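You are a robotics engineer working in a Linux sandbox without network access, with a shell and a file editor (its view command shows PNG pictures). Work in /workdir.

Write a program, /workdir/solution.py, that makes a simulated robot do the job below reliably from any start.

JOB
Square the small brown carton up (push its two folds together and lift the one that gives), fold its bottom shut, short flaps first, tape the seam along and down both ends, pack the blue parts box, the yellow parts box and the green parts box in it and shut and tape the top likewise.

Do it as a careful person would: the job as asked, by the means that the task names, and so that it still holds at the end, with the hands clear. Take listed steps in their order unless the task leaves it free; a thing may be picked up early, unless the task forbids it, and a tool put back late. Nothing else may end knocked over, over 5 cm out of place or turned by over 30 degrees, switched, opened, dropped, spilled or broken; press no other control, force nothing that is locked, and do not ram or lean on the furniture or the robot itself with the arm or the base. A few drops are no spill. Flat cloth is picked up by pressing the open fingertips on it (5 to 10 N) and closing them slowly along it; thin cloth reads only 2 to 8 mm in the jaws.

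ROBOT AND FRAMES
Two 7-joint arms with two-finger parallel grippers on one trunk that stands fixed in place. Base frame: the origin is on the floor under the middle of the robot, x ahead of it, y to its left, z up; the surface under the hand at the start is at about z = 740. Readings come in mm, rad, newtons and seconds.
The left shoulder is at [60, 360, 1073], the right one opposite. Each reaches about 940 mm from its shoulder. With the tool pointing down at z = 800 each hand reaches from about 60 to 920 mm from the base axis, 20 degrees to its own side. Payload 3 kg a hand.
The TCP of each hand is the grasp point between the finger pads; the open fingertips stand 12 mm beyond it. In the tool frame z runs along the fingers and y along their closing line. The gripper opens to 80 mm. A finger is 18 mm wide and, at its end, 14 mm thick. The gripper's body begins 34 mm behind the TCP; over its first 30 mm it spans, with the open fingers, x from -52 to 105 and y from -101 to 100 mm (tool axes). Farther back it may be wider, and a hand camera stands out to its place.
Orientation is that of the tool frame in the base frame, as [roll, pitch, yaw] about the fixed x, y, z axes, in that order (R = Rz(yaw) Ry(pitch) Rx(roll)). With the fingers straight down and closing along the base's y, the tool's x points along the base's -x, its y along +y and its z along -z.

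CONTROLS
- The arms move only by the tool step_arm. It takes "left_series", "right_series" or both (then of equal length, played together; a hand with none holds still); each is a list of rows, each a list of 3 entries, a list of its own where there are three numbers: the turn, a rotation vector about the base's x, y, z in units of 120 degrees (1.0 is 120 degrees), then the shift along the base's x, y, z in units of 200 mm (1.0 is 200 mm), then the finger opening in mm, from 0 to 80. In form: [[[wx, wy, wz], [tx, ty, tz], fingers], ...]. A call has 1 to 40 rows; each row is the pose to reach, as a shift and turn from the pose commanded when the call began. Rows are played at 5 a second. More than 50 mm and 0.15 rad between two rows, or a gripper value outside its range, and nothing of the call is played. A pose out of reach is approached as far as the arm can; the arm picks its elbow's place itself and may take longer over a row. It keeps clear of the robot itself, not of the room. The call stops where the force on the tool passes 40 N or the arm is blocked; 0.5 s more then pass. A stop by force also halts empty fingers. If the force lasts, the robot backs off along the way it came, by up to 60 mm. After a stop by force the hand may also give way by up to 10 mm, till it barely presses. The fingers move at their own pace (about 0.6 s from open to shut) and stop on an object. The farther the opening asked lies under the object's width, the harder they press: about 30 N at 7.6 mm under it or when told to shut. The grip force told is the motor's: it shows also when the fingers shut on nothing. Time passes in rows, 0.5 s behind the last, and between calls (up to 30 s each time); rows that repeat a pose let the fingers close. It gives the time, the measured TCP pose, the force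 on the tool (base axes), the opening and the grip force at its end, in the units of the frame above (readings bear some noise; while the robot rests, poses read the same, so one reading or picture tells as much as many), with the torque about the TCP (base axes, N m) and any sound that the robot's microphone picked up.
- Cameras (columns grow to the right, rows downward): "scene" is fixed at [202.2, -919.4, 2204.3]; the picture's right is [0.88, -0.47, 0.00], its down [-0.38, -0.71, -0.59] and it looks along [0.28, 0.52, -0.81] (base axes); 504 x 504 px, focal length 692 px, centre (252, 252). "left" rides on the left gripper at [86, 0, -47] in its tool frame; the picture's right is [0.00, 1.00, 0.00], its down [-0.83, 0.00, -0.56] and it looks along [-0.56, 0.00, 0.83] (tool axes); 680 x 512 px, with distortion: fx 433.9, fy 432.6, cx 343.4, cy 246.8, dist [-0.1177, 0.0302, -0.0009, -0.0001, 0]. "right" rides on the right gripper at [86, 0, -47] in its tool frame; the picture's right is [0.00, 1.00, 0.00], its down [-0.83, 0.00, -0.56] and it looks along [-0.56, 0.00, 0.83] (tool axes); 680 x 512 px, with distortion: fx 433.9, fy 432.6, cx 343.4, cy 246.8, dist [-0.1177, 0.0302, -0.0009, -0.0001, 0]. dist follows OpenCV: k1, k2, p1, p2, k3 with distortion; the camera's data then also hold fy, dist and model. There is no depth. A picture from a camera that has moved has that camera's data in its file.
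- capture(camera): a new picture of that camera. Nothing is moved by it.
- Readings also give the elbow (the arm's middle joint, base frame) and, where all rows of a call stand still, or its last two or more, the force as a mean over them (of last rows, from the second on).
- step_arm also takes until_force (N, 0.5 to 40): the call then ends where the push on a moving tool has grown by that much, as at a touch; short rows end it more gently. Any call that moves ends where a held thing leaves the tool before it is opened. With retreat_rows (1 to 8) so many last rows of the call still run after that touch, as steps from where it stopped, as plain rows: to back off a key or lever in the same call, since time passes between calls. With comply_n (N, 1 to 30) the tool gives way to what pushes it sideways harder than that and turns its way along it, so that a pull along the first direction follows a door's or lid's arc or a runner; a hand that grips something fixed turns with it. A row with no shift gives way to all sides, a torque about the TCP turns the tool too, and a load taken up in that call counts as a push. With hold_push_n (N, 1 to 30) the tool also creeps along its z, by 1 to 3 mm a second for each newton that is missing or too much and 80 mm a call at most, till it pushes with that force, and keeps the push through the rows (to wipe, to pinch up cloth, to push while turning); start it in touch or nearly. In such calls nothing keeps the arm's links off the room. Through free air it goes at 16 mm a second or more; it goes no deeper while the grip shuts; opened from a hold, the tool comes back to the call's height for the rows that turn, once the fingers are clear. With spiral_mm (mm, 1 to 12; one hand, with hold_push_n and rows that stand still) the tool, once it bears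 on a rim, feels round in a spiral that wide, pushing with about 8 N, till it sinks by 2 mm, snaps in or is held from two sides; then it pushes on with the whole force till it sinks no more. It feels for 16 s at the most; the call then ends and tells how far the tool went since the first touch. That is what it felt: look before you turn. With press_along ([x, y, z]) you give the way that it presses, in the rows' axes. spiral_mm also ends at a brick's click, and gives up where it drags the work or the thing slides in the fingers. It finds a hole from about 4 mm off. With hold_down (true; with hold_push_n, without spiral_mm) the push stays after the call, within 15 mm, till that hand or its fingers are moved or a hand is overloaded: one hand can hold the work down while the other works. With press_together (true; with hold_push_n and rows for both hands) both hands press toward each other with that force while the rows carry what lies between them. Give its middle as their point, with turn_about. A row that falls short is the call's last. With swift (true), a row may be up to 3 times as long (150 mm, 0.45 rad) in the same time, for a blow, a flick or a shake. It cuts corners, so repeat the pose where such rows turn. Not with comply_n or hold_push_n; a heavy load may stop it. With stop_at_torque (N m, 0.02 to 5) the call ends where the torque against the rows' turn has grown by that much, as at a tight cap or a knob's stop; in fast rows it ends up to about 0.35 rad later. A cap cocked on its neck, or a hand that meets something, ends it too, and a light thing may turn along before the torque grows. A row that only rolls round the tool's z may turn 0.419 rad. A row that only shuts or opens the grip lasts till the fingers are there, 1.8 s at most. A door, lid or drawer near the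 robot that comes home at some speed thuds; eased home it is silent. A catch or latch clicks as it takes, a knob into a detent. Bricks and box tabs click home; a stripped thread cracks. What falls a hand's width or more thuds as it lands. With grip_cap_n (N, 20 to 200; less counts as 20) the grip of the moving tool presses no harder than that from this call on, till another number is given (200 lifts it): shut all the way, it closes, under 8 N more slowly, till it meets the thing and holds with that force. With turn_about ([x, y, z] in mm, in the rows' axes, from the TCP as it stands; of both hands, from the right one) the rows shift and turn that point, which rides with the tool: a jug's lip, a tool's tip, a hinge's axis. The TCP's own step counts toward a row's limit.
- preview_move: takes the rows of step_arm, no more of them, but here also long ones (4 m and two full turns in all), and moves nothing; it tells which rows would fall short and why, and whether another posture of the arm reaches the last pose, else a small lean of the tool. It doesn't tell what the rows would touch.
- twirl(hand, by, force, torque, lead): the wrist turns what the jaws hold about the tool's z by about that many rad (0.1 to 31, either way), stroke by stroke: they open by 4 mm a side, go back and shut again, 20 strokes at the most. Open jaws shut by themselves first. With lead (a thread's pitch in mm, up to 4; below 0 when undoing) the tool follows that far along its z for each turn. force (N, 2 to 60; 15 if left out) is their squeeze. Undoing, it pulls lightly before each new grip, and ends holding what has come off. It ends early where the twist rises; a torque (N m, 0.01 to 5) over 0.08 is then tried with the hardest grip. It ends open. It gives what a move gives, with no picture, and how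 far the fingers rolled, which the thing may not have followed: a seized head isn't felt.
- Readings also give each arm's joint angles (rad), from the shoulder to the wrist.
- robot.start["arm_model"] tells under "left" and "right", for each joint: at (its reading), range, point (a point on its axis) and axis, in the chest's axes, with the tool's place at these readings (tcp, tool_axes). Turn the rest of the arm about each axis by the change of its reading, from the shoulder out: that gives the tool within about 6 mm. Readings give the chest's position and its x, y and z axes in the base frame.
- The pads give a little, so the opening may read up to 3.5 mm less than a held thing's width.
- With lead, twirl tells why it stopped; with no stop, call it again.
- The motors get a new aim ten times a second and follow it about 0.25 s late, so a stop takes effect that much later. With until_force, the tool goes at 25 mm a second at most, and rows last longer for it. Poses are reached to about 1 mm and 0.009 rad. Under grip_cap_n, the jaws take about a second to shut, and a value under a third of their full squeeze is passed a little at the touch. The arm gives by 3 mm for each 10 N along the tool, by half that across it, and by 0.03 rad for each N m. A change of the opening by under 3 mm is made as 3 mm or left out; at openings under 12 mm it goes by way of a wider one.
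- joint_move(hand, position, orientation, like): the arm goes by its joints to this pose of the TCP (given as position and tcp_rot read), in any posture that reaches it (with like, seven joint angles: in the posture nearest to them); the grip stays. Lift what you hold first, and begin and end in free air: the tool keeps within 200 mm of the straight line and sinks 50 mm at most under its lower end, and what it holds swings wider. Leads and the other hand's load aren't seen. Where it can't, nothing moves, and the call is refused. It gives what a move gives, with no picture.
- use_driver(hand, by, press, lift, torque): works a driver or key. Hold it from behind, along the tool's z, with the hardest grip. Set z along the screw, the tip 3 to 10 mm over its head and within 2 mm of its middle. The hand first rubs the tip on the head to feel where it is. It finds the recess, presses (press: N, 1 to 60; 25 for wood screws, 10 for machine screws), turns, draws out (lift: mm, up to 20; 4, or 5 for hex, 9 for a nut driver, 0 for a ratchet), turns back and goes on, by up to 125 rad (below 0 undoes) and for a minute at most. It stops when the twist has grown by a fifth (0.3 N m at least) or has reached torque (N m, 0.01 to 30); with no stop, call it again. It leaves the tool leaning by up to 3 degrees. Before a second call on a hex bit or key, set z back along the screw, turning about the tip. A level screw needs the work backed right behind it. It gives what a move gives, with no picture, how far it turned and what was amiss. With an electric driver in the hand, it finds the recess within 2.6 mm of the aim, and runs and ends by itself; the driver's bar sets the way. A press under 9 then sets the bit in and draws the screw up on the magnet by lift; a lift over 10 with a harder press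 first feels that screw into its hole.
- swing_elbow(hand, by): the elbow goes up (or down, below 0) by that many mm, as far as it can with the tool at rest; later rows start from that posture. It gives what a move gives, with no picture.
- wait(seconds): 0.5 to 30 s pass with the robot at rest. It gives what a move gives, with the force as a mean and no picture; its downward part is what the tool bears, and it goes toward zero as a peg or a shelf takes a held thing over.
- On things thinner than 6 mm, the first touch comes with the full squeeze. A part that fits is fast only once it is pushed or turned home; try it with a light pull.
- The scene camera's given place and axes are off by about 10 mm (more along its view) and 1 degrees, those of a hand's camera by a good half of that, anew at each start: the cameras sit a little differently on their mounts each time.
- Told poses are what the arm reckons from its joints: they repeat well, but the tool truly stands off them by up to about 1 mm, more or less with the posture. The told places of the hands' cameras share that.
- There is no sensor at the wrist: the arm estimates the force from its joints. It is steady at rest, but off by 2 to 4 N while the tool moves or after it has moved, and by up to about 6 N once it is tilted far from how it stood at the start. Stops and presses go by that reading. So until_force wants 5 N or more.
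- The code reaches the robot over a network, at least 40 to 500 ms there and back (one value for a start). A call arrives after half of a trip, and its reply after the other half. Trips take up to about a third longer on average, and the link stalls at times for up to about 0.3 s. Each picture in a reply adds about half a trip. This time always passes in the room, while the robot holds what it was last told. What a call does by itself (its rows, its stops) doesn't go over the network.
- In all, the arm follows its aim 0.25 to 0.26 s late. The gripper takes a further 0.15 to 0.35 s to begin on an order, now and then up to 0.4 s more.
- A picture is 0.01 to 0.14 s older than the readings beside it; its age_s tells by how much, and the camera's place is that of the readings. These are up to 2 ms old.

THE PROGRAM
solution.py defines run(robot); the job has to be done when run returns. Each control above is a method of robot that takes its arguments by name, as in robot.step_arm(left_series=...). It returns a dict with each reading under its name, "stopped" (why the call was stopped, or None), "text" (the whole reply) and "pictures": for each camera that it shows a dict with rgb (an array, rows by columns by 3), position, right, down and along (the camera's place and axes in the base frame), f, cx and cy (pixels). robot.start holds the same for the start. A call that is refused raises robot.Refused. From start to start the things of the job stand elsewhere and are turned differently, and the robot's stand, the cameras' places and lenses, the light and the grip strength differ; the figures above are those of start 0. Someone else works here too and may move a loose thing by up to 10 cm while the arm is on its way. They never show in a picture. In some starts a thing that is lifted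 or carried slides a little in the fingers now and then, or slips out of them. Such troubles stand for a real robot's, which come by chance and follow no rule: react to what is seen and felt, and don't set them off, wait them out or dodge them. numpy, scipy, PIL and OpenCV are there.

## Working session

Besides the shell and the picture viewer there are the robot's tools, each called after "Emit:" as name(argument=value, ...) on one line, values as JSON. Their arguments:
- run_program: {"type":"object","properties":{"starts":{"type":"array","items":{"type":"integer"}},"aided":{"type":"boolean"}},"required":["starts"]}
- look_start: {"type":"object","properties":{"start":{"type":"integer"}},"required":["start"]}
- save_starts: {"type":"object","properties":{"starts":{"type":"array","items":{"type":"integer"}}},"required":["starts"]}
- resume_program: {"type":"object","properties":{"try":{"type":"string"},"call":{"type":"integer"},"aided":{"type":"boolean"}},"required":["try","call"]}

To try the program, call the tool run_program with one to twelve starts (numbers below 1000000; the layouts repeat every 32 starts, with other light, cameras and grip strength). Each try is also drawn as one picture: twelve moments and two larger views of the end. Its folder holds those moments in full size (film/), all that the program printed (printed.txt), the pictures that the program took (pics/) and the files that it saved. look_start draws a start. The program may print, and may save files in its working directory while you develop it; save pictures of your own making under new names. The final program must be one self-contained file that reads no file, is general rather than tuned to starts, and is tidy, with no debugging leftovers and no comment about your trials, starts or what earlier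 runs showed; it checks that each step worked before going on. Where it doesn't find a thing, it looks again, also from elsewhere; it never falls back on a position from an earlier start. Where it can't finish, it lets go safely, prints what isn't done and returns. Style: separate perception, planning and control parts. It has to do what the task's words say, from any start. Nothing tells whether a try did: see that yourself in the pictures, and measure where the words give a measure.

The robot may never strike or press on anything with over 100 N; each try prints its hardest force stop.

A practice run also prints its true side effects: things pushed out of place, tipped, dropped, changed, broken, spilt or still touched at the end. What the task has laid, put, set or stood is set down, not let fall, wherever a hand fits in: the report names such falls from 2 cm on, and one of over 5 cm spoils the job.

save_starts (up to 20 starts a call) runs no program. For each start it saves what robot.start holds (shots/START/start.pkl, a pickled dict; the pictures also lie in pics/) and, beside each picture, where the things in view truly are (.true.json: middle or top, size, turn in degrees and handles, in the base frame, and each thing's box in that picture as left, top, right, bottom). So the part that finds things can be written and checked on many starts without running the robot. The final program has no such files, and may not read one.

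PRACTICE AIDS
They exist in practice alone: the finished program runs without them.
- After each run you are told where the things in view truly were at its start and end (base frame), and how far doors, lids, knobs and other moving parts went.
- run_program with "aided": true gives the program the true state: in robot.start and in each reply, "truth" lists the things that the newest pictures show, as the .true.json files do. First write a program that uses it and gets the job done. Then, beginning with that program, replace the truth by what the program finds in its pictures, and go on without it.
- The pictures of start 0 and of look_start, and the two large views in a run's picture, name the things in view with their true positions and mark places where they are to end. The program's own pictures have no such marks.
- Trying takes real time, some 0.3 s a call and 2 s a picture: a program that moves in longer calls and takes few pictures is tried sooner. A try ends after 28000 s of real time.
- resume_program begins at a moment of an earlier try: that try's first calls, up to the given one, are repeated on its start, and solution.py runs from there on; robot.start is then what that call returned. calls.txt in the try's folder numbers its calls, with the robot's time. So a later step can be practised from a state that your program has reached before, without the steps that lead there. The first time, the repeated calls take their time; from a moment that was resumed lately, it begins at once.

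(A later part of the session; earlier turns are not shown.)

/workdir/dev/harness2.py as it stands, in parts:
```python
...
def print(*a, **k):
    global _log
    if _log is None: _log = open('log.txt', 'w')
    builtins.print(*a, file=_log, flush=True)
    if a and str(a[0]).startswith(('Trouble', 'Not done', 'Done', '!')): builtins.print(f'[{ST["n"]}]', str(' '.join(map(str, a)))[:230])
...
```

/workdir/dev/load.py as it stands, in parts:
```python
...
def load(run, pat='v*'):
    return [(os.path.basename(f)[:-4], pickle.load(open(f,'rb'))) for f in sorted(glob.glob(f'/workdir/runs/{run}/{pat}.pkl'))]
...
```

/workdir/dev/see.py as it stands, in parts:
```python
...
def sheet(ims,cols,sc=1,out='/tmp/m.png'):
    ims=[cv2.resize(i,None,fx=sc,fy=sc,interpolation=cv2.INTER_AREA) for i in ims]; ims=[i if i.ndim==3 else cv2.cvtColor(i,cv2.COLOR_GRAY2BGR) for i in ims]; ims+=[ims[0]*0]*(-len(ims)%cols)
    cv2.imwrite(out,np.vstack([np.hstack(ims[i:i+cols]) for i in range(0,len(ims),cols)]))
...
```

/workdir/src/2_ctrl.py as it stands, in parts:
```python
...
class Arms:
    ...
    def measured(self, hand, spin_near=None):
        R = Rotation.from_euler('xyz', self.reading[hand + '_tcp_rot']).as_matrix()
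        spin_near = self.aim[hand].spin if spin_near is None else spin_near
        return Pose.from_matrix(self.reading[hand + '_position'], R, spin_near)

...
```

Emit:
run_program(starts=[192,193,194,195,196,197,198,199])

```text
start 192: the program ran to its end; ended at 1020 s after 468 calls; force stops 0; side effects: none; picture: runs/077_start192/film.png
truly, at the start (base frame, mm): small brown carton middle [730.0, -100.0, 742.0], turned -90.0 degrees; blue parts box middle [637.0, 227.0, 760.0], turned 119.0 degrees; small brown carton inside top [685.0, -100.0, 828.0], turned -90.0 degrees; yellow parts box middle [662.0, 92.0, 760.0], turned 39.0 degrees; green parts box middle [856.0, 103.0, 760.0], turned -52.0 degrees; small brown carton back bottom flap middle [636.0, -270.0, 752.0], turned to 0.0 degrees (shut 90.0, open 0.0); small brown carton right bottom flap middle [640.0, -305.0, 745.0], turned to -0.0 degrees (shut 90.0, open 0.0); small brown carton back wall middle [730.0, -270.0, 752.0], turned to 178.0 degrees (shut 90.0, open 0.0); small brown carton right wall middle [730.0, -305.0, 745.0], turned to 2.0 degrees (shut 90.0, open 0.0); small brown carton front bottom flap middle [636.0, -100.0, 742.0], turned to 0.0 degrees (shut 90.0, open 0.0); small brown carton left bottom flap middle [640.0, -65.0, 749.0], turned to 0.0 degrees (shut 90.0, open 0.0); red button middle [640.0, 380.0, 746.0], turned -90.0 degrees; small brown carton back top flap middle [824.0, -270.0, 752.0], turned to 0.0 degrees (shut 90.0, open 0.0); small brown carton right top flap middle [820.0, -305.0, 745.0], turned to -0.0 degrees (shut 90.0, open 0.0); small brown carton left wall middle [730.0, -65.0, 749.0], turned to 2.0 degrees (shut 90.0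, open 0.0); cream shaft socket middle [633.0, 459.0, 750.0], turned -80.0 degrees
truly, at the end (base frame, mm): small brown carton middle [653.0, -297.0, 792.0], turned 170.0 degrees; red button middle [640.0, 380.0, 746.0], turned -90.0 degrees; cream shaft socket middle [633.0, 459.0, 750.0], turned -80.0 degrees; yellow lock block middle [620.0, 555.0, 748.0], turned -70.0 degrees; white catch middle [699.0, 465.0, 745.0], turned -105.0 degrees; blue upper shell middle [760.0, 360.0, 750.0], turned 5.0 degrees; small brown carton front top flap middle [660.0, -255.0, 843.0], turned to 90.2 degrees (shut 90.0, open 0.0)
truly, parts that move: small brown carton back bottom flap turns from 90 (shut) to 0 (open) degrees: 0 at the start, -3 to 90.3 on the way, 90 at the end; small brown carton right bottom flap turns from 90 (shut) to 0 (open) degrees: -0 at the start, -0 to 117.6 on the way, 89.7 at the end; small brown carton back wall turns from 90 (shut) to 0 (open) degrees: 178 at the start, 89.9 to 178 on the way, 90.7 at the end; small brown carton right wall turns from 90 (shut) to 0 (open) degrees: 2 at the start, 2 to 90.1 on the way, 89.3 at the end; small brown carton front bottom flap turns from 90 (shut) to 0 (open) degrees: 0 at the start, -4.5 to 90.3 on the way, 90 at the end; small brown carton left bottom flap turns from 90 (shut) to 0 (open) degrees: 0 at the start, 0 to 117.2 on the way, 89.7 at the end; small brown carton back top flap turns from 90 (shut) to 0 (open) degrees: 0 at the start, -0.3 to 90.3 on the way, 90.3 at the end; small brown carton right top flap turns from 90 (shut) to 0 (open) degrees: -0 at the start, -0 to 118.7 on the way, 90 at the end
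Trouble in pack: the held thing has slipped out.
Trouble in pack: the blue parts box is not where it was.
Done.

start 193: the program ran to its end; ended at 1068 s after 435 calls; force stops 0; side effects: none; picture: runs/077_start193/film.png
truly, at the start (base frame, mm): small brown carton middle [708.0, -159.0, 742.0], turned -84.0 degrees; blue parts box middle [613.0, 119.0, 760.0], turned 8.0 degrees; small brown carton inside top [663.0, -164.0, 828.0], turned -84.0 degrees; yellow parts box middle [759.0, 68.0, 760.0], turned -75.0 degrees; green parts box middle [875.0, 53.0, 760.0], turned 87.0 degrees; small brown carton back bottom flap middle [632.0, -338.0, 752.0], turned to 0.0 degrees (shut 90.0, open 0.0); small brown carton front bottom flap middle [614.0, -169.0, 742.0], turned to 0.0 degrees (shut 90.0, open 0.0); small brown carton right bottom flap middle [640.0, -373.0, 745.0], turned to -0.0 degrees (shut 90.0, open 0.0); small brown carton left bottom flap middle [615.0, -134.0, 749.0], turned to 0.0 degrees (shut 90.0, open 0.0); small brown carton back wall middle [725.0, -328.0, 752.0], turned to 178.0 degrees (shut 90.0, open 0.0); red button middle [640.0, 330.0, 746.0], turned -90.0 degrees; small brown carton right wall middle [729.0, -363.0, 745.0], turned to 2.0 degrees (shut 90.0, open 0.0); small brown carton left wall middle [704.0, -124.0, 749.0], turned to 2.0 degrees (shut 90.0, open 0.0); cream shaft socket middle [633.0, 409.0, 750.0], turned -80.0 degrees; blue upper shell middle [760.0, 310.0, 750.0], turned 5.0 degrees; small brown carton back top flap middle [819.0, -318.0, 752.0], turned to 0.0 degrees (shut 90.0, open 0.0)
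truly, at the end (base frame, mm): small brown carton middle [653.0, -296.0, 792.0], turned 169.0 degrees; cream shaft socket middle [633.0, 409.0, 750.0], turned -80.0 degrees; red button middle [640.0, 330.0, 746.0], turned -90.0 degrees; yellow lock block middle [620.0, 505.0, 748.0], turned -70.0 degrees; white catch middle [699.0, 415.0, 745.0], turned -105.0 degrees; blue upper shell middle [760.0, 310.0, 750.0], turned 5.0 degrees; small brown carton front top flap middle [661.0, -254.0, 843.0], turned to 90.2 degrees (shut 90.0, open 0.0)
truly, parts that move: small brown carton back bottom flap turns from 90 (shut) to 0 (open) degrees: 0 at the start, -2.9 to 90.3 on the way, 90 at the end; small brown carton front bottom flap turns from 90 (shut) to 0 (open) degrees: 0 at the start, -4.4 to 90.3 on the way, 90 at the end; small brown carton right bottom flap turns from 90 (shut) to 0 (open) degrees: -0 at the start, -0 to 119.7 on the way, 89.7 at the end; small brown carton left bottom flap turns from 90 (shut) to 0 (open) degrees: 0 at the start, 0 to 117 on the way, 89.7 at the end; small brown carton back wall turns from 90 (shut) to 0 (open) degrees: 178 at the start, 90.1 to 178 on the way, 90.8 at the end; small brown carton right wall turns from 90 (shut) to 0 (open) degrees: 2 at the start, 2 to 89.9 on the way, 89.2 at the end; small brown carton left wall turns from 90 (shut) to 0 (open) degrees: 2 at the start, 2 to 89.9 on the way, 89.2 at the end; small brown carton back top flap turns from 90 (shut) to 0 (open) degrees: 0 at the start, -0.4 to 90.3 on the way, 90.3 at the end
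Trouble in tape_seam: the held thing has slipped out.
Done.

start 194: the program ran to its end; ended at 913 s after 385 calls; force stops 0; side effects: none; picture: runs/077_start194/film.png
truly, at the start (base frame, mm): small brown carton middle [730.0, -100.0, 742.0], turned -90.0 degrees; blue parts box middle [616.0, 189.0, 760.0], turned -42.0 degrees; small brown carton inside top [685.0, -100.0, 828.0], turned -90.0 degrees; yellow parts box middle [737.0, 121.0, 760.0], turned 73.0 degrees; green parts box middle [868.0, 172.0, 760.0], turned -26.0 degrees; small brown carton back bottom flap middle [636.0, -270.0, 752.0], turned to 0.0 degrees (shut 90.0, open 0.0); small brown carton back wall middle [730.0, -270.0, 752.0], turned to 178.0 degrees (shut 90.0, open 0.0); small brown carton front bottom flap middle [636.0, -100.0, 742.0], turned to 0.0 degrees (shut 90.0, open 0.0); small brown carton left bottom flap middle [640.0, -65.0, 749.0], turned to 0.0 degrees (shut 90.0, open 0.0); red button middle [640.0, 380.0, 746.0], turned -90.0 degrees; blue upper shell middle [760.0, 360.0, 750.0], turned 5.0 degrees; small brown carton left wall middle [730.0, -65.0, 749.0], turned to 2.0 degrees (shut 90.0, open 0.0); small brown carton back top flap middle [824.0, -270.0, 752.0], turned to 0.0 degrees (shut 90.0, open 0.0); cream shaft socket middle [633.0, 458.0, 750.0], turned -80.0 degrees; small brown carton front top flap middle [824.0, -100.0, 742.0], turned to 0.0 degrees (shut 90.0, open 0.0); white catch middle [699.0, 465.0, 745.0], turned -105.0 degrees
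truly, at the end (base frame, mm): small brown carton middle [657.0, -300.0, 792.0], turned 169.0 degrees; red button middle [640.0, 380.0, 746.0], turned -90.0 degrees; cream shaft socket middle [633.0, 458.0, 750.0], turned -80.0 degrees; yellow lock block middle [620.0, 555.0, 748.0], turned -70.0 degrees; white catch middle [699.0, 465.0, 745.0], turned -105.0 degrees; blue upper shell middle [760.0, 360.0, 750.0], turned 5.0 degrees; small brown carton front top flap middle [665.0, -257.0, 843.0], turned to 90.2 degrees (shut 90.0, open 0.0)
truly, parts that move: small brown carton back bottom flap turns from 90 (shut) to 0 (open) degrees: 0 at the start, -3 to 90.3 on the way, 90 at the end; small brown carton back wall turns from 90 (shut) to 0 (open) degrees: 178 at the start, 90.2 to 178 on the way, 90.7 at the end; small brown carton front bottom flap turns from 90 (shut) to 0 (open) degrees: 0 at the start, -4.9 to 90.3 on the way, 90 at the end; small brown carton left bottom flap turns from 90 (shut) to 0 (open) degrees: 0 at the start, 0 to 116.5 on the way, 89.7 at the end; small brown carton left wall turns from 90 (shut) to 0 (open) degrees: 2 at the start, 2 to 89.8 on the way, 89.3 at the end; small brown carton back top flap turns from 90 (shut) to 0 (open) degrees: 0 at the start, -0.3 to 90.3 on the way, 90.3 at the end; small brown carton front top flap turns from 90 (shut) to 0 (open) degrees: 0 at the start, -6.4 to 90.3 on the way, 90.2 at the end; small brown carton left top flap turns from 90 (shut) to 0 (open) degrees: 0 at the start, -0.7 to 116.8 on the way, 90 at the end
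Done.

start 195: the program ran to its end; ended at 925 s after 402 calls; force stops 0; side effects: none; picture: runs/077_start195/film.png
truly, at the start (base frame, mm): small brown carton middle [657.0, -165.0, 742.0], turned -84.0 degrees; blue parts box middle [619.0, 89.0, 760.0], turned 121.0 degrees; small brown carton inside top [613.0, -170.0, 828.0], turned -84.0 degrees; yellow parts box middle [731.0, 41.0, 760.0], turned -79.0 degrees; green parts box middle [890.0, 118.0, 760.0], turned 169.0 degrees; red button middle [640.0, 280.0, 746.0], turned -90.0 degrees; cream shaft socket middle [633.0, 359.0, 750.0], turned -80.0 degrees; blue upper shell middle [760.0, 260.0, 750.0], turned 5.0 degrees; small brown carton back bottom flap middle [580.0, -344.0, 752.0], turned to 0.0 degrees (shut 90.0, open 0.0); white catch middle [699.0, 365.0, 745.0], turned -105.0 degrees; small brown carton right bottom flap middle [587.0, -378.0, 745.0], turned to -0.0 degrees (shut 90.0, open 0.0); small brown carton back wall middle [674.0, -334.0, 752.0], turned to 178.0 degrees (shut 90.0, open 0.0); small brown carton right wall middle [677.0, -370.0, 745.0], turned to 2.0 degrees (shut 90.0, open 0.0); yellow lock block middle [620.0, 455.0, 748.0], turned -70.0 degrees; steel spring middle [695.0, 445.0, 744.0], turned -90.0 degrees; small brown carton back top flap middle [767.0, -325.0, 752.0], turned to 0.0 degrees (shut 90.0, open 0.0)
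truly, at the end (base frame, mm): small brown carton middle [654.0, -300.0, 792.0], turned 170.0 degrees; yellow lock block middle [620.0, 455.0, 748.0], turned -70.0 degrees; small brown carton front top flap middle [661.0, -257.0, 843.0], turned to 90.2 degrees (shut 90.0, open 0.0)
truly, parts that move: small brown carton back bottom flap turns from 90 (shut) to 0 (open) degrees: 0 at the start, -3 to 90.3 on the way, 90 at the end; small brown carton right bottom flap turns from 90 (shut) to 0 (open) degrees: -0 at the start, -0.6 to 119.8 on the way, 89.7 at the end; small brown carton back wall turns from 90 (shut) to 0 (open) degrees: 178 at the start, 90.5 to 178 on the way, 90.7 at the end; small brown carton right wall turns from 90 (shut) to 0 (open) degrees: 2 at the start, 2 to 89.5 on the way, 89.3 at the end; small brown carton back top flap turns from 90 (shut) to 0 (open) degrees: 0 at the start, -0.3 to 90.3 on the way, 90.3 at the end; small brown carton front bottom flap turns from 90 (shut) to 0 (open) degrees: 0 at the start, -4.3 to 90.3 on the way, 90 at the end; small brown carton left bottom flap turns from 90 (shut) to 0 (open) degrees: 0 at the start, 0 to 119.4 on the way, 89.7 at the end; small brown carton left wall turns from 90 (shut) to 0 (open) degrees: 2 at the start, 2 to 89.5 on the way, 89.3 at the end
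Done.

start 196: the program ran to its end; ended at 880 s after 390 calls; force stops 0; side effects: none; picture: runs/077_start196/film.png
truly, at the start (base frame, mm): small brown carton middle [730.0, -100.0, 742.0], turned -90.0 degrees; blue parts box middle [602.0, 96.0, 760.0], turned -124.0 degrees; small brown carton inside top [685.0, -100.0, 828.0], turned -90.0 degrees; yellow parts box middle [730.0, 140.0, 760.0], turned -93.0 degrees; green parts box middle [903.0, 117.0, 760.0], turned -11.0 degrees; small brown carton back bottom flap middle [636.0, -270.0, 752.0], turned to 0.0 degrees (shut 90.0, open 0.0); small brown carton right bottom flap middle [640.0, -305.0, 745.0], turned to -0.0 degrees (shut 90.0, open 0.0); small brown carton front bottom flap middle [636.0, -100.0, 742.0], turned to 0.0 degrees (shut 90.0, open 0.0); small brown carton left bottom flap middle [640.0, -65.0, 749.0], turned to 0.0 degrees (shut 90.0, open 0.0); small brown carton back wall middle [730.0, -270.0, 752.0], turned to 178.0 degrees (shut 90.0, open 0.0); red button middle [640.0, 380.0, 746.0], turned -90.0 degrees; small brown carton right wall middle [730.0, -305.0, 745.0], turned to 2.0 degrees (shut 90.0, open 0.0); cream shaft socket middle [633.0, 459.0, 750.0], turned -80.0 degrees; blue upper shell middle [760.0, 360.0, 750.0], turned 5.0 degrees; small brown carton left wall middle [730.0, -65.0, 749.0], turned to 2.0 degrees (shut 90.0, open 0.0); white catch middle [699.0, 465.0, 745.0], turned -105.0 degrees
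truly, at the end (base frame, mm): small brown carton middle [655.0, -300.0, 792.0], turned 170.0 degrees; red button middle [640.0, 380.0, 746.0], turned -90.0 degrees; cream shaft socket middle [633.0, 459.0, 750.0], turned -80.0 degrees; yellow lock block middle [620.0, 555.0, 748.0], turned -70.0 degrees; white catch middle [699.0, 465.0, 745.0], turned -105.0 degrees; blue upper shell middle [760.0, 360.0, 750.0], turned 5.0 degrees; small brown carton front top flap middle [662.0, -258.0, 843.0], turned to 90.2 degrees (shut 90.0, open 0.0)
truly, parts that move: small brown carton back bottom flap turns from 90 (shut) to 0 (open) degrees: 0 at the start, -2.9 to 90.3 on the way, 90 at the end; small brown carton right bottom flap turns from 90 (shut) to 0 (open) degrees: -0 at the start, -0 to 119.5 on the way, 89.7 at the end; small brown carton front bottom flap turns from 90 (shut) to 0 (open) degrees: 0 at the start, -4.3 to 90.3 on the way, 90 at the end; small brown carton left bottom flap turns from 90 (shut) to 0 (open) degrees: 0 at the start, 0 to 116 on the way, 89.7 at the end; small brown carton back wall turns from 90 (shut) to 0 (open) degrees: 178 at the start, 90.4 to 178 on the way, 90.8 at the end; small brown carton right wall turns from 90 (shut) to 0 (open) degrees: 2 at the start, 2 to 89.6 on the way, 89.2 at the end; small brown carton left wall turns from 90 (shut) to 0 (open) degrees: 2 at the start, 2 to 89.6 on the way, 89.2 at the end; small brown carton left top flap turns from 90 (shut) to 0 (open) degrees: 0 at the start, -0.8 to 117.7 on the way, 90 at the end
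Done.

start 197: the program ran to its end; ended at 915 s after 393 calls; force stops 0; side effects: none; picture: runs/077_start197/film.png
truly, at the start (base frame, mm): small brown carton middle [717.0, -142.0, 742.0], turned -100.0 degrees; blue parts box middle [632.0, 82.0, 760.0], turned -32.0 degrees; small brown carton inside top [673.0, -134.0, 828.0], turned -100.0 degrees; yellow parts box middle [744.0, 132.0, 760.0], turned -91.0 degrees; green parts box middle [895.0, 66.0, 760.0], turned -42.0 degrees; small brown carton back bottom flap middle [594.0, -292.0, 752.0], turned to 0.0 degrees (shut 90.0, open 0.0); small brown carton right bottom flap middle [592.0, -328.0, 745.0], turned to -0.0 degrees (shut 90.0, open 0.0); red button middle [640.0, 330.0, 746.0], turned -90.0 degrees; small brown carton front bottom flap middle [625.0, -125.0, 742.0], turned to 0.0 degrees (shut 90.0, open 0.0); small brown carton back wall middle [687.0, -309.0, 752.0], turned to 178.0 degrees (shut 90.0, open 0.0); small brown carton right wall middle [681.0, -344.0, 745.0], turned to 2.0 degrees (shut 90.0, open 0.0); small brown carton left bottom flap middle [635.0, -91.0, 749.0], turned to 0.0 degrees (shut 90.0, open 0.0); blue upper shell middle [760.0, 310.0, 750.0], turned 5.0 degrees; cream shaft socket middle [633.0, 409.0, 750.0], turned -80.0 degrees; white catch middle [699.0, 415.0, 745.0], turned -105.0 degrees; small brown carton left wall middle [723.0, -107.0, 749.0], turned to 2.0 degrees (shut 90.0, open 0.0)
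truly, at the end (base frame, mm): small brown carton middle [660.0, -301.0, 792.0], turned 171.0 degrees; small brown carton front top flap middle [667.0, -258.0, 843.0], turned to 90.2 degrees (shut 90.0, open 0.0)
truly, parts that move: small brown carton back bottom flap turns from 90 (shut) to 0 (open) degrees: 0 at the start, -2.9 to 90.3 on the way, 90 at the end; small brown carton right bottom flap turns from 90 (shut) to 0 (open) degrees: -0 at the start, -0.5 to 117.9 on the way, 89.7 at the end; small brown carton front bottom flap turns from 90 (shut) to 0 (open) degrees: 0 at the start, -4.1 to 90.3 on the way, 90 at the end; small brown carton back wall turns from 90 (shut) to 0 (open) degrees: 178 at the start, 88.6 to 178 on the way, 90.7 at the end; small brown carton right wall turns from 90 (shut) to 0 (open) degrees: 2 at the start, 2 to 91.4 on the way, 89.3 at the end; small brown carton left bottom flap turns from 90 (shut) to 0 (open) degrees: 0 at the start, 0 to 117 on the way, 89.7 at the end; small brown carton left wall turns from 90 (shut) to 0 (open) degrees: 2 at the start, 2 to 91.4 on the way, 89.3 at the end; small brown carton back top flap turns from 90 (shut) to 0 (open) degrees: 0 at the start, -0.5 to 90.3 on the way, 90.3 at the end
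Done.

start 198: the program ran to its end; ended at 928 s after 384 calls; force stops 0; side effects: none; picture: runs/077_start198/film.png
truly, at the start (base frame, mm): small brown carton middle [730.0, -100.0, 742.0], turned -90.0 degrees; blue parts box middle [602.0, 223.0, 760.0], turned 135.0 degrees; small brown carton inside top [685.0, -100.0, 828.0], turned -90.0 degrees; yellow parts box middle [730.0, 140.0, 760.0], turned -93.0 degrees; green parts box middle [850.0, 142.0, 760.0], turned -174.0 degrees; small brown carton back bottom flap middle [636.0, -270.0, 752.0], turned to 0.0 degrees (shut 90.0, open 0.0); small brown carton right bottom flap middle [640.0, -305.0, 745.0], turned to -0.0 degrees (shut 90.0, open 0.0); small brown carton back wall middle [730.0, -270.0, 752.0], turned to 178.0 degrees (shut 90.0, open 0.0); small brown carton right wall middle [730.0, -305.0, 745.0], turned to 2.0 degrees (shut 90.0, open 0.0); small brown carton front bottom flap middle [636.0, -100.0, 742.0], turned to 0.0 degrees (shut 90.0, open 0.0); small brown carton left bottom flap middle [640.0, -65.0, 749.0], turned to 0.0 degrees (shut 90.0, open 0.0); small brown carton back top flap middle [824.0, -270.0, 752.0], turned to 0.0 degrees (shut 90.0, open 0.0); small brown carton left wall middle [730.0, -65.0, 749.0], turned to 2.0 degrees (shut 90.0, open 0.0); small brown carton front top flap middle [824.0, -100.0, 742.0], turned to 0.0 degrees (shut 90.0, open 0.0); red button middle [640.0, 380.0, 746.0], turned -90.0 degrees; small brown carton left top flap middle [820.0, -65.0, 749.0], turned to 0.0 degrees (shut 90.0, open 0.0)
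truly, at the end (base frame, mm): small brown carton middle [656.0, -299.0, 792.0], turned 169.0 degrees; red button middle [640.0, 380.0, 746.0], turned -90.0 degrees; cream shaft socket middle [633.0, 459.0, 750.0], turned -80.0 degrees; yellow lock block middle [620.0, 555.0, 748.0], turned -70.0 degrees; white catch middle [699.0, 465.0, 745.0], turned -105.0 degrees; blue upper shell middle [760.0, 360.0, 750.0], turned 5.0 degrees; small brown carton front top flap middle [664.0, -256.0, 843.0], turned to 90.2 degrees (shut 90.0, open 0.0)
truly, parts that move: small brown carton back bottom flap turns from 90 (shut) to 0 (open) degrees: 0 at the start, -3 to 90.3 on the way, 90 at the end; small brown carton right bottom flap turns from 90 (shut) to 0 (open) degrees: -0 at the start, -0 to 119.2 on the way, 89.7 at the end; small brown carton back wall turns from 90 (shut) to 0 (open) degrees: 178 at the start, 90.2 to 178 on the way, 90.8 at the end; small brown carton right wall turns from 90 (shut) to 0 (open) degrees: 2 at the start, 2 to 89.8 on the way, 89.2 at the end; small brown carton front bottom flap turns from 90 (shut) to 0 (open) degrees: 0 at the start, -3.9 to 90.3 on the way, 90 at the end; small brown carton left bottom flap turns from 90 (shut) to 0 (open) degrees: 0 at the start, 0 to 117.9 on the way, 89.7 at the end; small brown carton back top flap turns from 90 (shut) to 0 (open) degrees: 0 at the start, -0.3 to 90.3 on the way, 90.3 at the end; small brown carton left wall turns from 90 (shut) to 0 (open) degrees: 2 at the start, 2 to 89.8 on the way, 89.2 at the end
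Done.

start 199: the program ran to its end; ended at 964 s after 423 calls; force stops 0; side effects: none; picture: runs/077_start199/film.png
truly, at the start (base frame, mm): small brown carton middle [730.0, -200.0, 742.0], turned -90.0 degrees; blue parts box middle [643.0, 27.0, 760.0], turned 81.0 degrees; small brown carton inside top [685.0, -200.0, 828.0], turned -90.0 degrees; yellow parts box middle [758.0, 112.0, 760.0], turned -160.0 degrees; green parts box middle [874.0, -10.0, 760.0], turned -101.0 degrees; small brown carton back bottom flap middle [636.0, -370.0, 752.0], turned to 0.0 degrees (shut 90.0, open 0.0); red button middle [640.0, 280.0, 746.0], turned -90.0 degrees; small brown carton right bottom flap middle [640.0, -405.0, 745.0], turned to -0.0 degrees (shut 90.0, open 0.0); small brown carton front bottom flap middle [636.0, -200.0, 742.0], turned to 0.0 degrees (shut 90.0, open 0.0); small brown carton left bottom flap middle [640.0, -165.0, 749.0], turned to 0.0 degrees (shut 90.0, open 0.0); small brown carton back wall middle [730.0, -370.0, 752.0], turned to 178.0 degrees (shut 90.0, open 0.0); cream shaft socket middle [633.0, 358.0, 750.0], turned -80.0 degrees; small brown carton right wall middle [730.0, -405.0, 745.0], turned to 2.0 degrees (shut 90.0, open 0.0); blue upper shell middle [760.0, 260.0, 750.0], turned 5.0 degrees; small brown carton left wall middle [730.0, -165.0, 749.0], turned to 2.0 degrees (shut 90.0, open 0.0); white catch middle [699.0, 365.0, 745.0], turned -105.0 degrees
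truly, at the end (base frame, mm): small brown carton middle [657.0, -299.0, 792.0], turned 170.0 degrees; cream shaft socket middle [633.0, 358.0, 750.0], turned -80.0 degrees; yellow lock block middle [620.0, 455.0, 748.0], turned -70.0 degrees; red button middle [640.0, 280.0, 746.0], turned -90.0 degrees; white catch middle [699.0, 365.0, 745.0], turned -105.0 degrees; small brown carton front top flap middle [665.0, -257.0, 843.0], turned to 90.2 degrees (shut 90.0, open 0.0); blue upper shell middle [760.0, 260.0, 750.0], turned 5.0 degrees
truly, parts that move: small brown carton back bottom flap turns from 90 (shut) to 0 (open) degrees: 0 at the start, -3 to 90.3 on the way, 90 at the end; small brown carton right bottom flap turns from 90 (shut) to 0 (open) degrees: -0 at the start, -0.6 to 118.8 on the way, 89.7 at the end; small brown carton front bottom flap turns from 90 (shut) to 0 (open) degrees: 0 at the start, -4.1 to 90.3 on the way, 90 at the end; small brown carton left bottom flap turns from 90 (shut) to 0 (open) degrees: 0 at the start, 0 to 116.8 on the way, 89.7 at the end; small brown carton back wall turns from 90 (shut) to 0 (open) degrees: 178 at the start, 89.8 to 178 on the way, 90.7 at the end; small brown carton right wall turns from 90 (shut) to 0 (open) degrees: 2 at the start, 2 to 90.2 on the way, 89.3 at the end; small brown carton left wall turns from 90 (shut) to 0 (open) degrees: 2 at the start, 2 to 90.2 on the way, 89.3 at the end; small brown carton back top flap turns from 90 (shut) to 0 (open) degrees: 0 at the start, -0.5 to 90.3 on the way, 90.3 at the end
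Trouble in pack: the yellow parts box is not where it was.
Done.
```

```bash
cd /workdir; cat dev/pics.py; ls runs/077_start192 runs/077_start192/film; ls runs/077_start192/pics | grep png | tail -45 | tr '\n' ' '; tail -30 runs/077_start192/calls.txt | cut -c1-100
```

```text
# usage: pics.py run cols scale names...   (montage of a try's own pictures)
import sys,glob,cv2,numpy as np
run,cols,sc=sys.argv[1],int(sys.argv[2]),float(sys.argv[3]); ims=[]
for n in sys.argv[4:]:
    r,n=n.split(':') if ':' in n else (run,n)
    for f in sorted(glob.glob(f'/workdir/runs/{r}*/pics/{int(n):03d}_*.png')):
        im=cv2.resize(cv2.imread(f),(int(680*sc),int(512*sc)),interpolation=cv2.INTER_AREA); cv2.putText(im,f.split('/')[-3][9:]+' '+f.split('/')[-1][:-4],(3,13),0,.45,(0,255,255),1); ims.append(im)
ims+=[ims[0]*0]*(-len(ims)%cols); cv2.imwrite('/tmp/m.png',np.vstack([np.hstack(ims[i:i+cols]) for i in range(0,len(ims),cols)])); print(len(ims),'ok')
runs/077_start192:
calls.txt
film
film.png
pics
printed.txt
solution.py

runs/077_start192/film:
00_0s.png
01_45s.png
02_89s.png
03_121s.png
04_180s.png
05_231s.png
06_324s.png
07_405s.png
08_564s.png
09_706s.png
10_920s.png
11_1020s.png
348_left.png 350_left.png 354_left.png 357_left.png 359_left.png 366_left.png 369_right.png 371_right.png 377_left.png 378_right.png 389_right.png 390_left.png 391_right.png 395_right.png 397_right.png 402_left.png 403_right.png 411_right.png 412_left.png 413_right.png 418_left.png 423_left.png 424_right.png 427_left.png 432_left.png 433_right.png 439_right.png 449_left.png 450_right.png 453_right.png 461_left.png 462_right.png 467_left.png 468_right.png 471_right.png 473_right.png 476_right.png 479_right.png 495_right.png 497_right.png 503_right.png 508_left.png 509_right.png 513_right.png 516_right.png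 439 934.0 s step_arm
440 938.6 s step_arm
441 943.8 s step_arm
442 947.6 s step_arm
443 953.7 s step_arm
444 960.1 s step_arm
445 962.9 s step_arm
446 963.0 s capture
447 965.3 s step_arm
448 965.4 s capture
449 966.6 s step_arm
450 970.0 s step_arm
451 972.0 s step_arm
452 973.6 s step_arm
453 973.7 s capture
454 977.5 s step_arm
455 982.6 s joint_move
456 984.2 s joint_move
457 989.1 s step_arm
458 989.2 s capture
459 989.4 s capture
460 994.6 s step_arm
461 1003.2 s step_arm
462 1004.2 s step_arm
463 1004.3 s capture
464 1009.2 s step_arm
465 1012.9 s step_arm
466 1013.0 s capture
467 1016.9 s step_arm
468 1019.6 s step_arm
```

View /workdir/runs/077_start192/film.png

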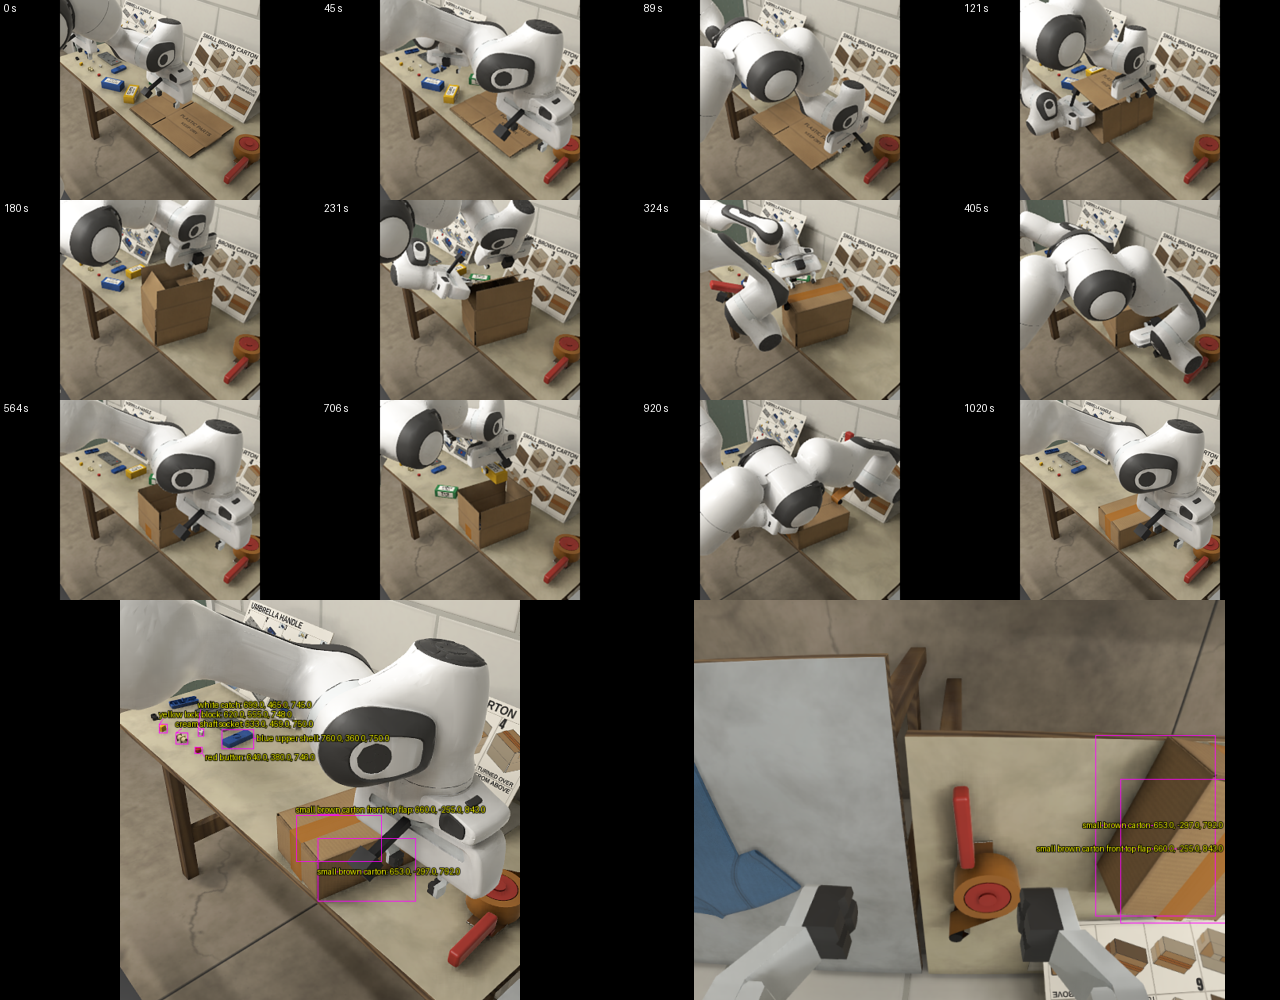

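```bash
cd /workdir; cat > dev/sheet.py <<'EOF'
# usage: sheet.py runprefix [scale]  -> /tmp/m.png : per try: bottom seam, tails, contents, top seam, tails
import sys,glob,json,cv2,numpy as np
sc=float(sys.argv[2]) if len(sys.argv)>2 else .3; W,H=int(680*sc),int(512*sc); rows=[]
for d in sorted(glob.glob(f'/workdir/runs/{sys.argv[1]}*')):
    P=[]
    for f in sorted(glob.glob(d+'/pics/*_right.png')):
        try: j=json.load(open(f[:-4]+'.json'))
        except Exception: continue
        P.append((f,np.array(j['position']),np.array(j['along'])))
    far=[i for i,(f,p,a) in enumerate(P) if p[0]>800 and abs(p[1]+240)<70 and a[0]<-.4 and abs(a[1])<.3 and p[2]<1060 and i+1<len(P) and P[i+1][2][0]>.7]
    pick=[]
    for k,i in enumerate(far):
        if k==len(far)-1:
            ins=[n for n in range(i) if abs(P[n][2][2])>.9 and abs(P[n][1][0]-670)<50 and abs(P[n][1][1]+225)<60 and 1030<P[n][1][2]<1160]
            pick+=ins[-1:]
        pick+=[i-1,i,i+1]
    ims=[]
    for i in pick[-7:]:
        im=cv2.resize(cv2.imread(P[i][0]),(W,H),interpolation=cv2.INTER_AREA); cv2.putText(im,d.split('start')[-1]+' '+P[i][0].split('/')[-1][:3],(3,12),0,.42,(0,255,255),1); ims.append(im)
    rows.append(np.hstack(ims+[np.zeros((H,W,3),np.uint8)]*(7-len(ims))))
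    if len(pick)!=7: print(d,len(pick))
cv2.imwrite('/tmp/m.png',np.vstack(rows))
EOF
python3 - <<'EOF'
import json,glob,numpy as np
for f in sorted(glob.glob('/workdir/runs/077_start192/pics/*_right.json'))[-32:]:
    j=json.load(open(f)); print(f[-14:-5],np.round(j['position']),np.round(j['along'],2))
EOF
```

```text
320_right [580.  16. 947.] [ 0.56  0.02 -0.83]
322_right [581.  16. 852.] [ 0.56  0.03 -0.83]
329_right [ 658. -265. 1068.] [-0.1   0.59 -0.8 ]
341_right [ 669. -225. 1122.] [ 0.05  0.28 -0.96]
343_right [ 668. -226. 1123.] [ 0.05  0.28 -0.96]
369_right [625. -44. 947.] [ 0.49  0.28 -0.83]
371_right [626. -43. 852.] [ 0.49  0.28 -0.83]
378_right [ 661. -266. 1069.] [ 0.15  0.55 -0.82]
389_right [ 668. -225. 1123.] [ 0.05  0.28 -0.96]
391_right [ 668. -225. 1123.] [ 0.05  0.28 -0.96]
395_right [703.  66. 947.] [-0.35  0.44 -0.83]
397_right [703.  67. 852.] [-0.35  0.44 -0.83]
403_right [ 661. -266. 1069.] [ 0.07  0.56 -0.83]
411_right [ 668. -225. 1123.] [ 0.05  0.28 -0.96]
413_right [ 668. -225. 1123.] [ 0.05  0.28 -0.96]
424_right [ 649. -330. 1199.] [ 0.07  0.35 -0.93]
433_right [ 658. -332. 1198.] [ 0.06  0.36 -0.93]
439_right [ 650. -331. 1198.] [ 0.05  0.35 -0.94]
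450_right [ 650. -332. 1199.] [ 0.06  0.35 -0.94]
453_right [ 638. -322. 1199.] [ 0.08  0.35 -0.93]
462_right [ 637. -322. 1199.] [ 0.09  0.34 -0.93]
468_right [ 645. -331. 1199.] [ 0.06  0.35 -0.94]
471_right [ 635. -547.  983.] [ 0.56  0.04 -0.83]
473_right [ 636. -547.  857.] [ 0.56  0.05 -0.82]
476_right [ 636. -549.  813.] [ 0.56  0.05 -0.83]
479_right [ 828. -285. 1041.] [ 0.19  0.8  -0.57]
495_right [ 497. -499. 1044.] [ 0.56 -0.   -0.83]
497_right [ 635. -549.  921.] [ 0.57  0.05 -0.82]
503_right [ 634. -549.  982.] [ 0.57  0.05 -0.82]
509_right [ 644. -332. 1199.] [ 0.06  0.35 -0.93]
513_right [ 870. -246.  920.] [-0.55  0.1  -0.83]
516_right [ 372. -156.  894.] [ 0.85 -0.15 -0.51]
```

```bash
cd /workdir; python3 dev/sheet.py 077 0.27
```

```text
(no output)
```

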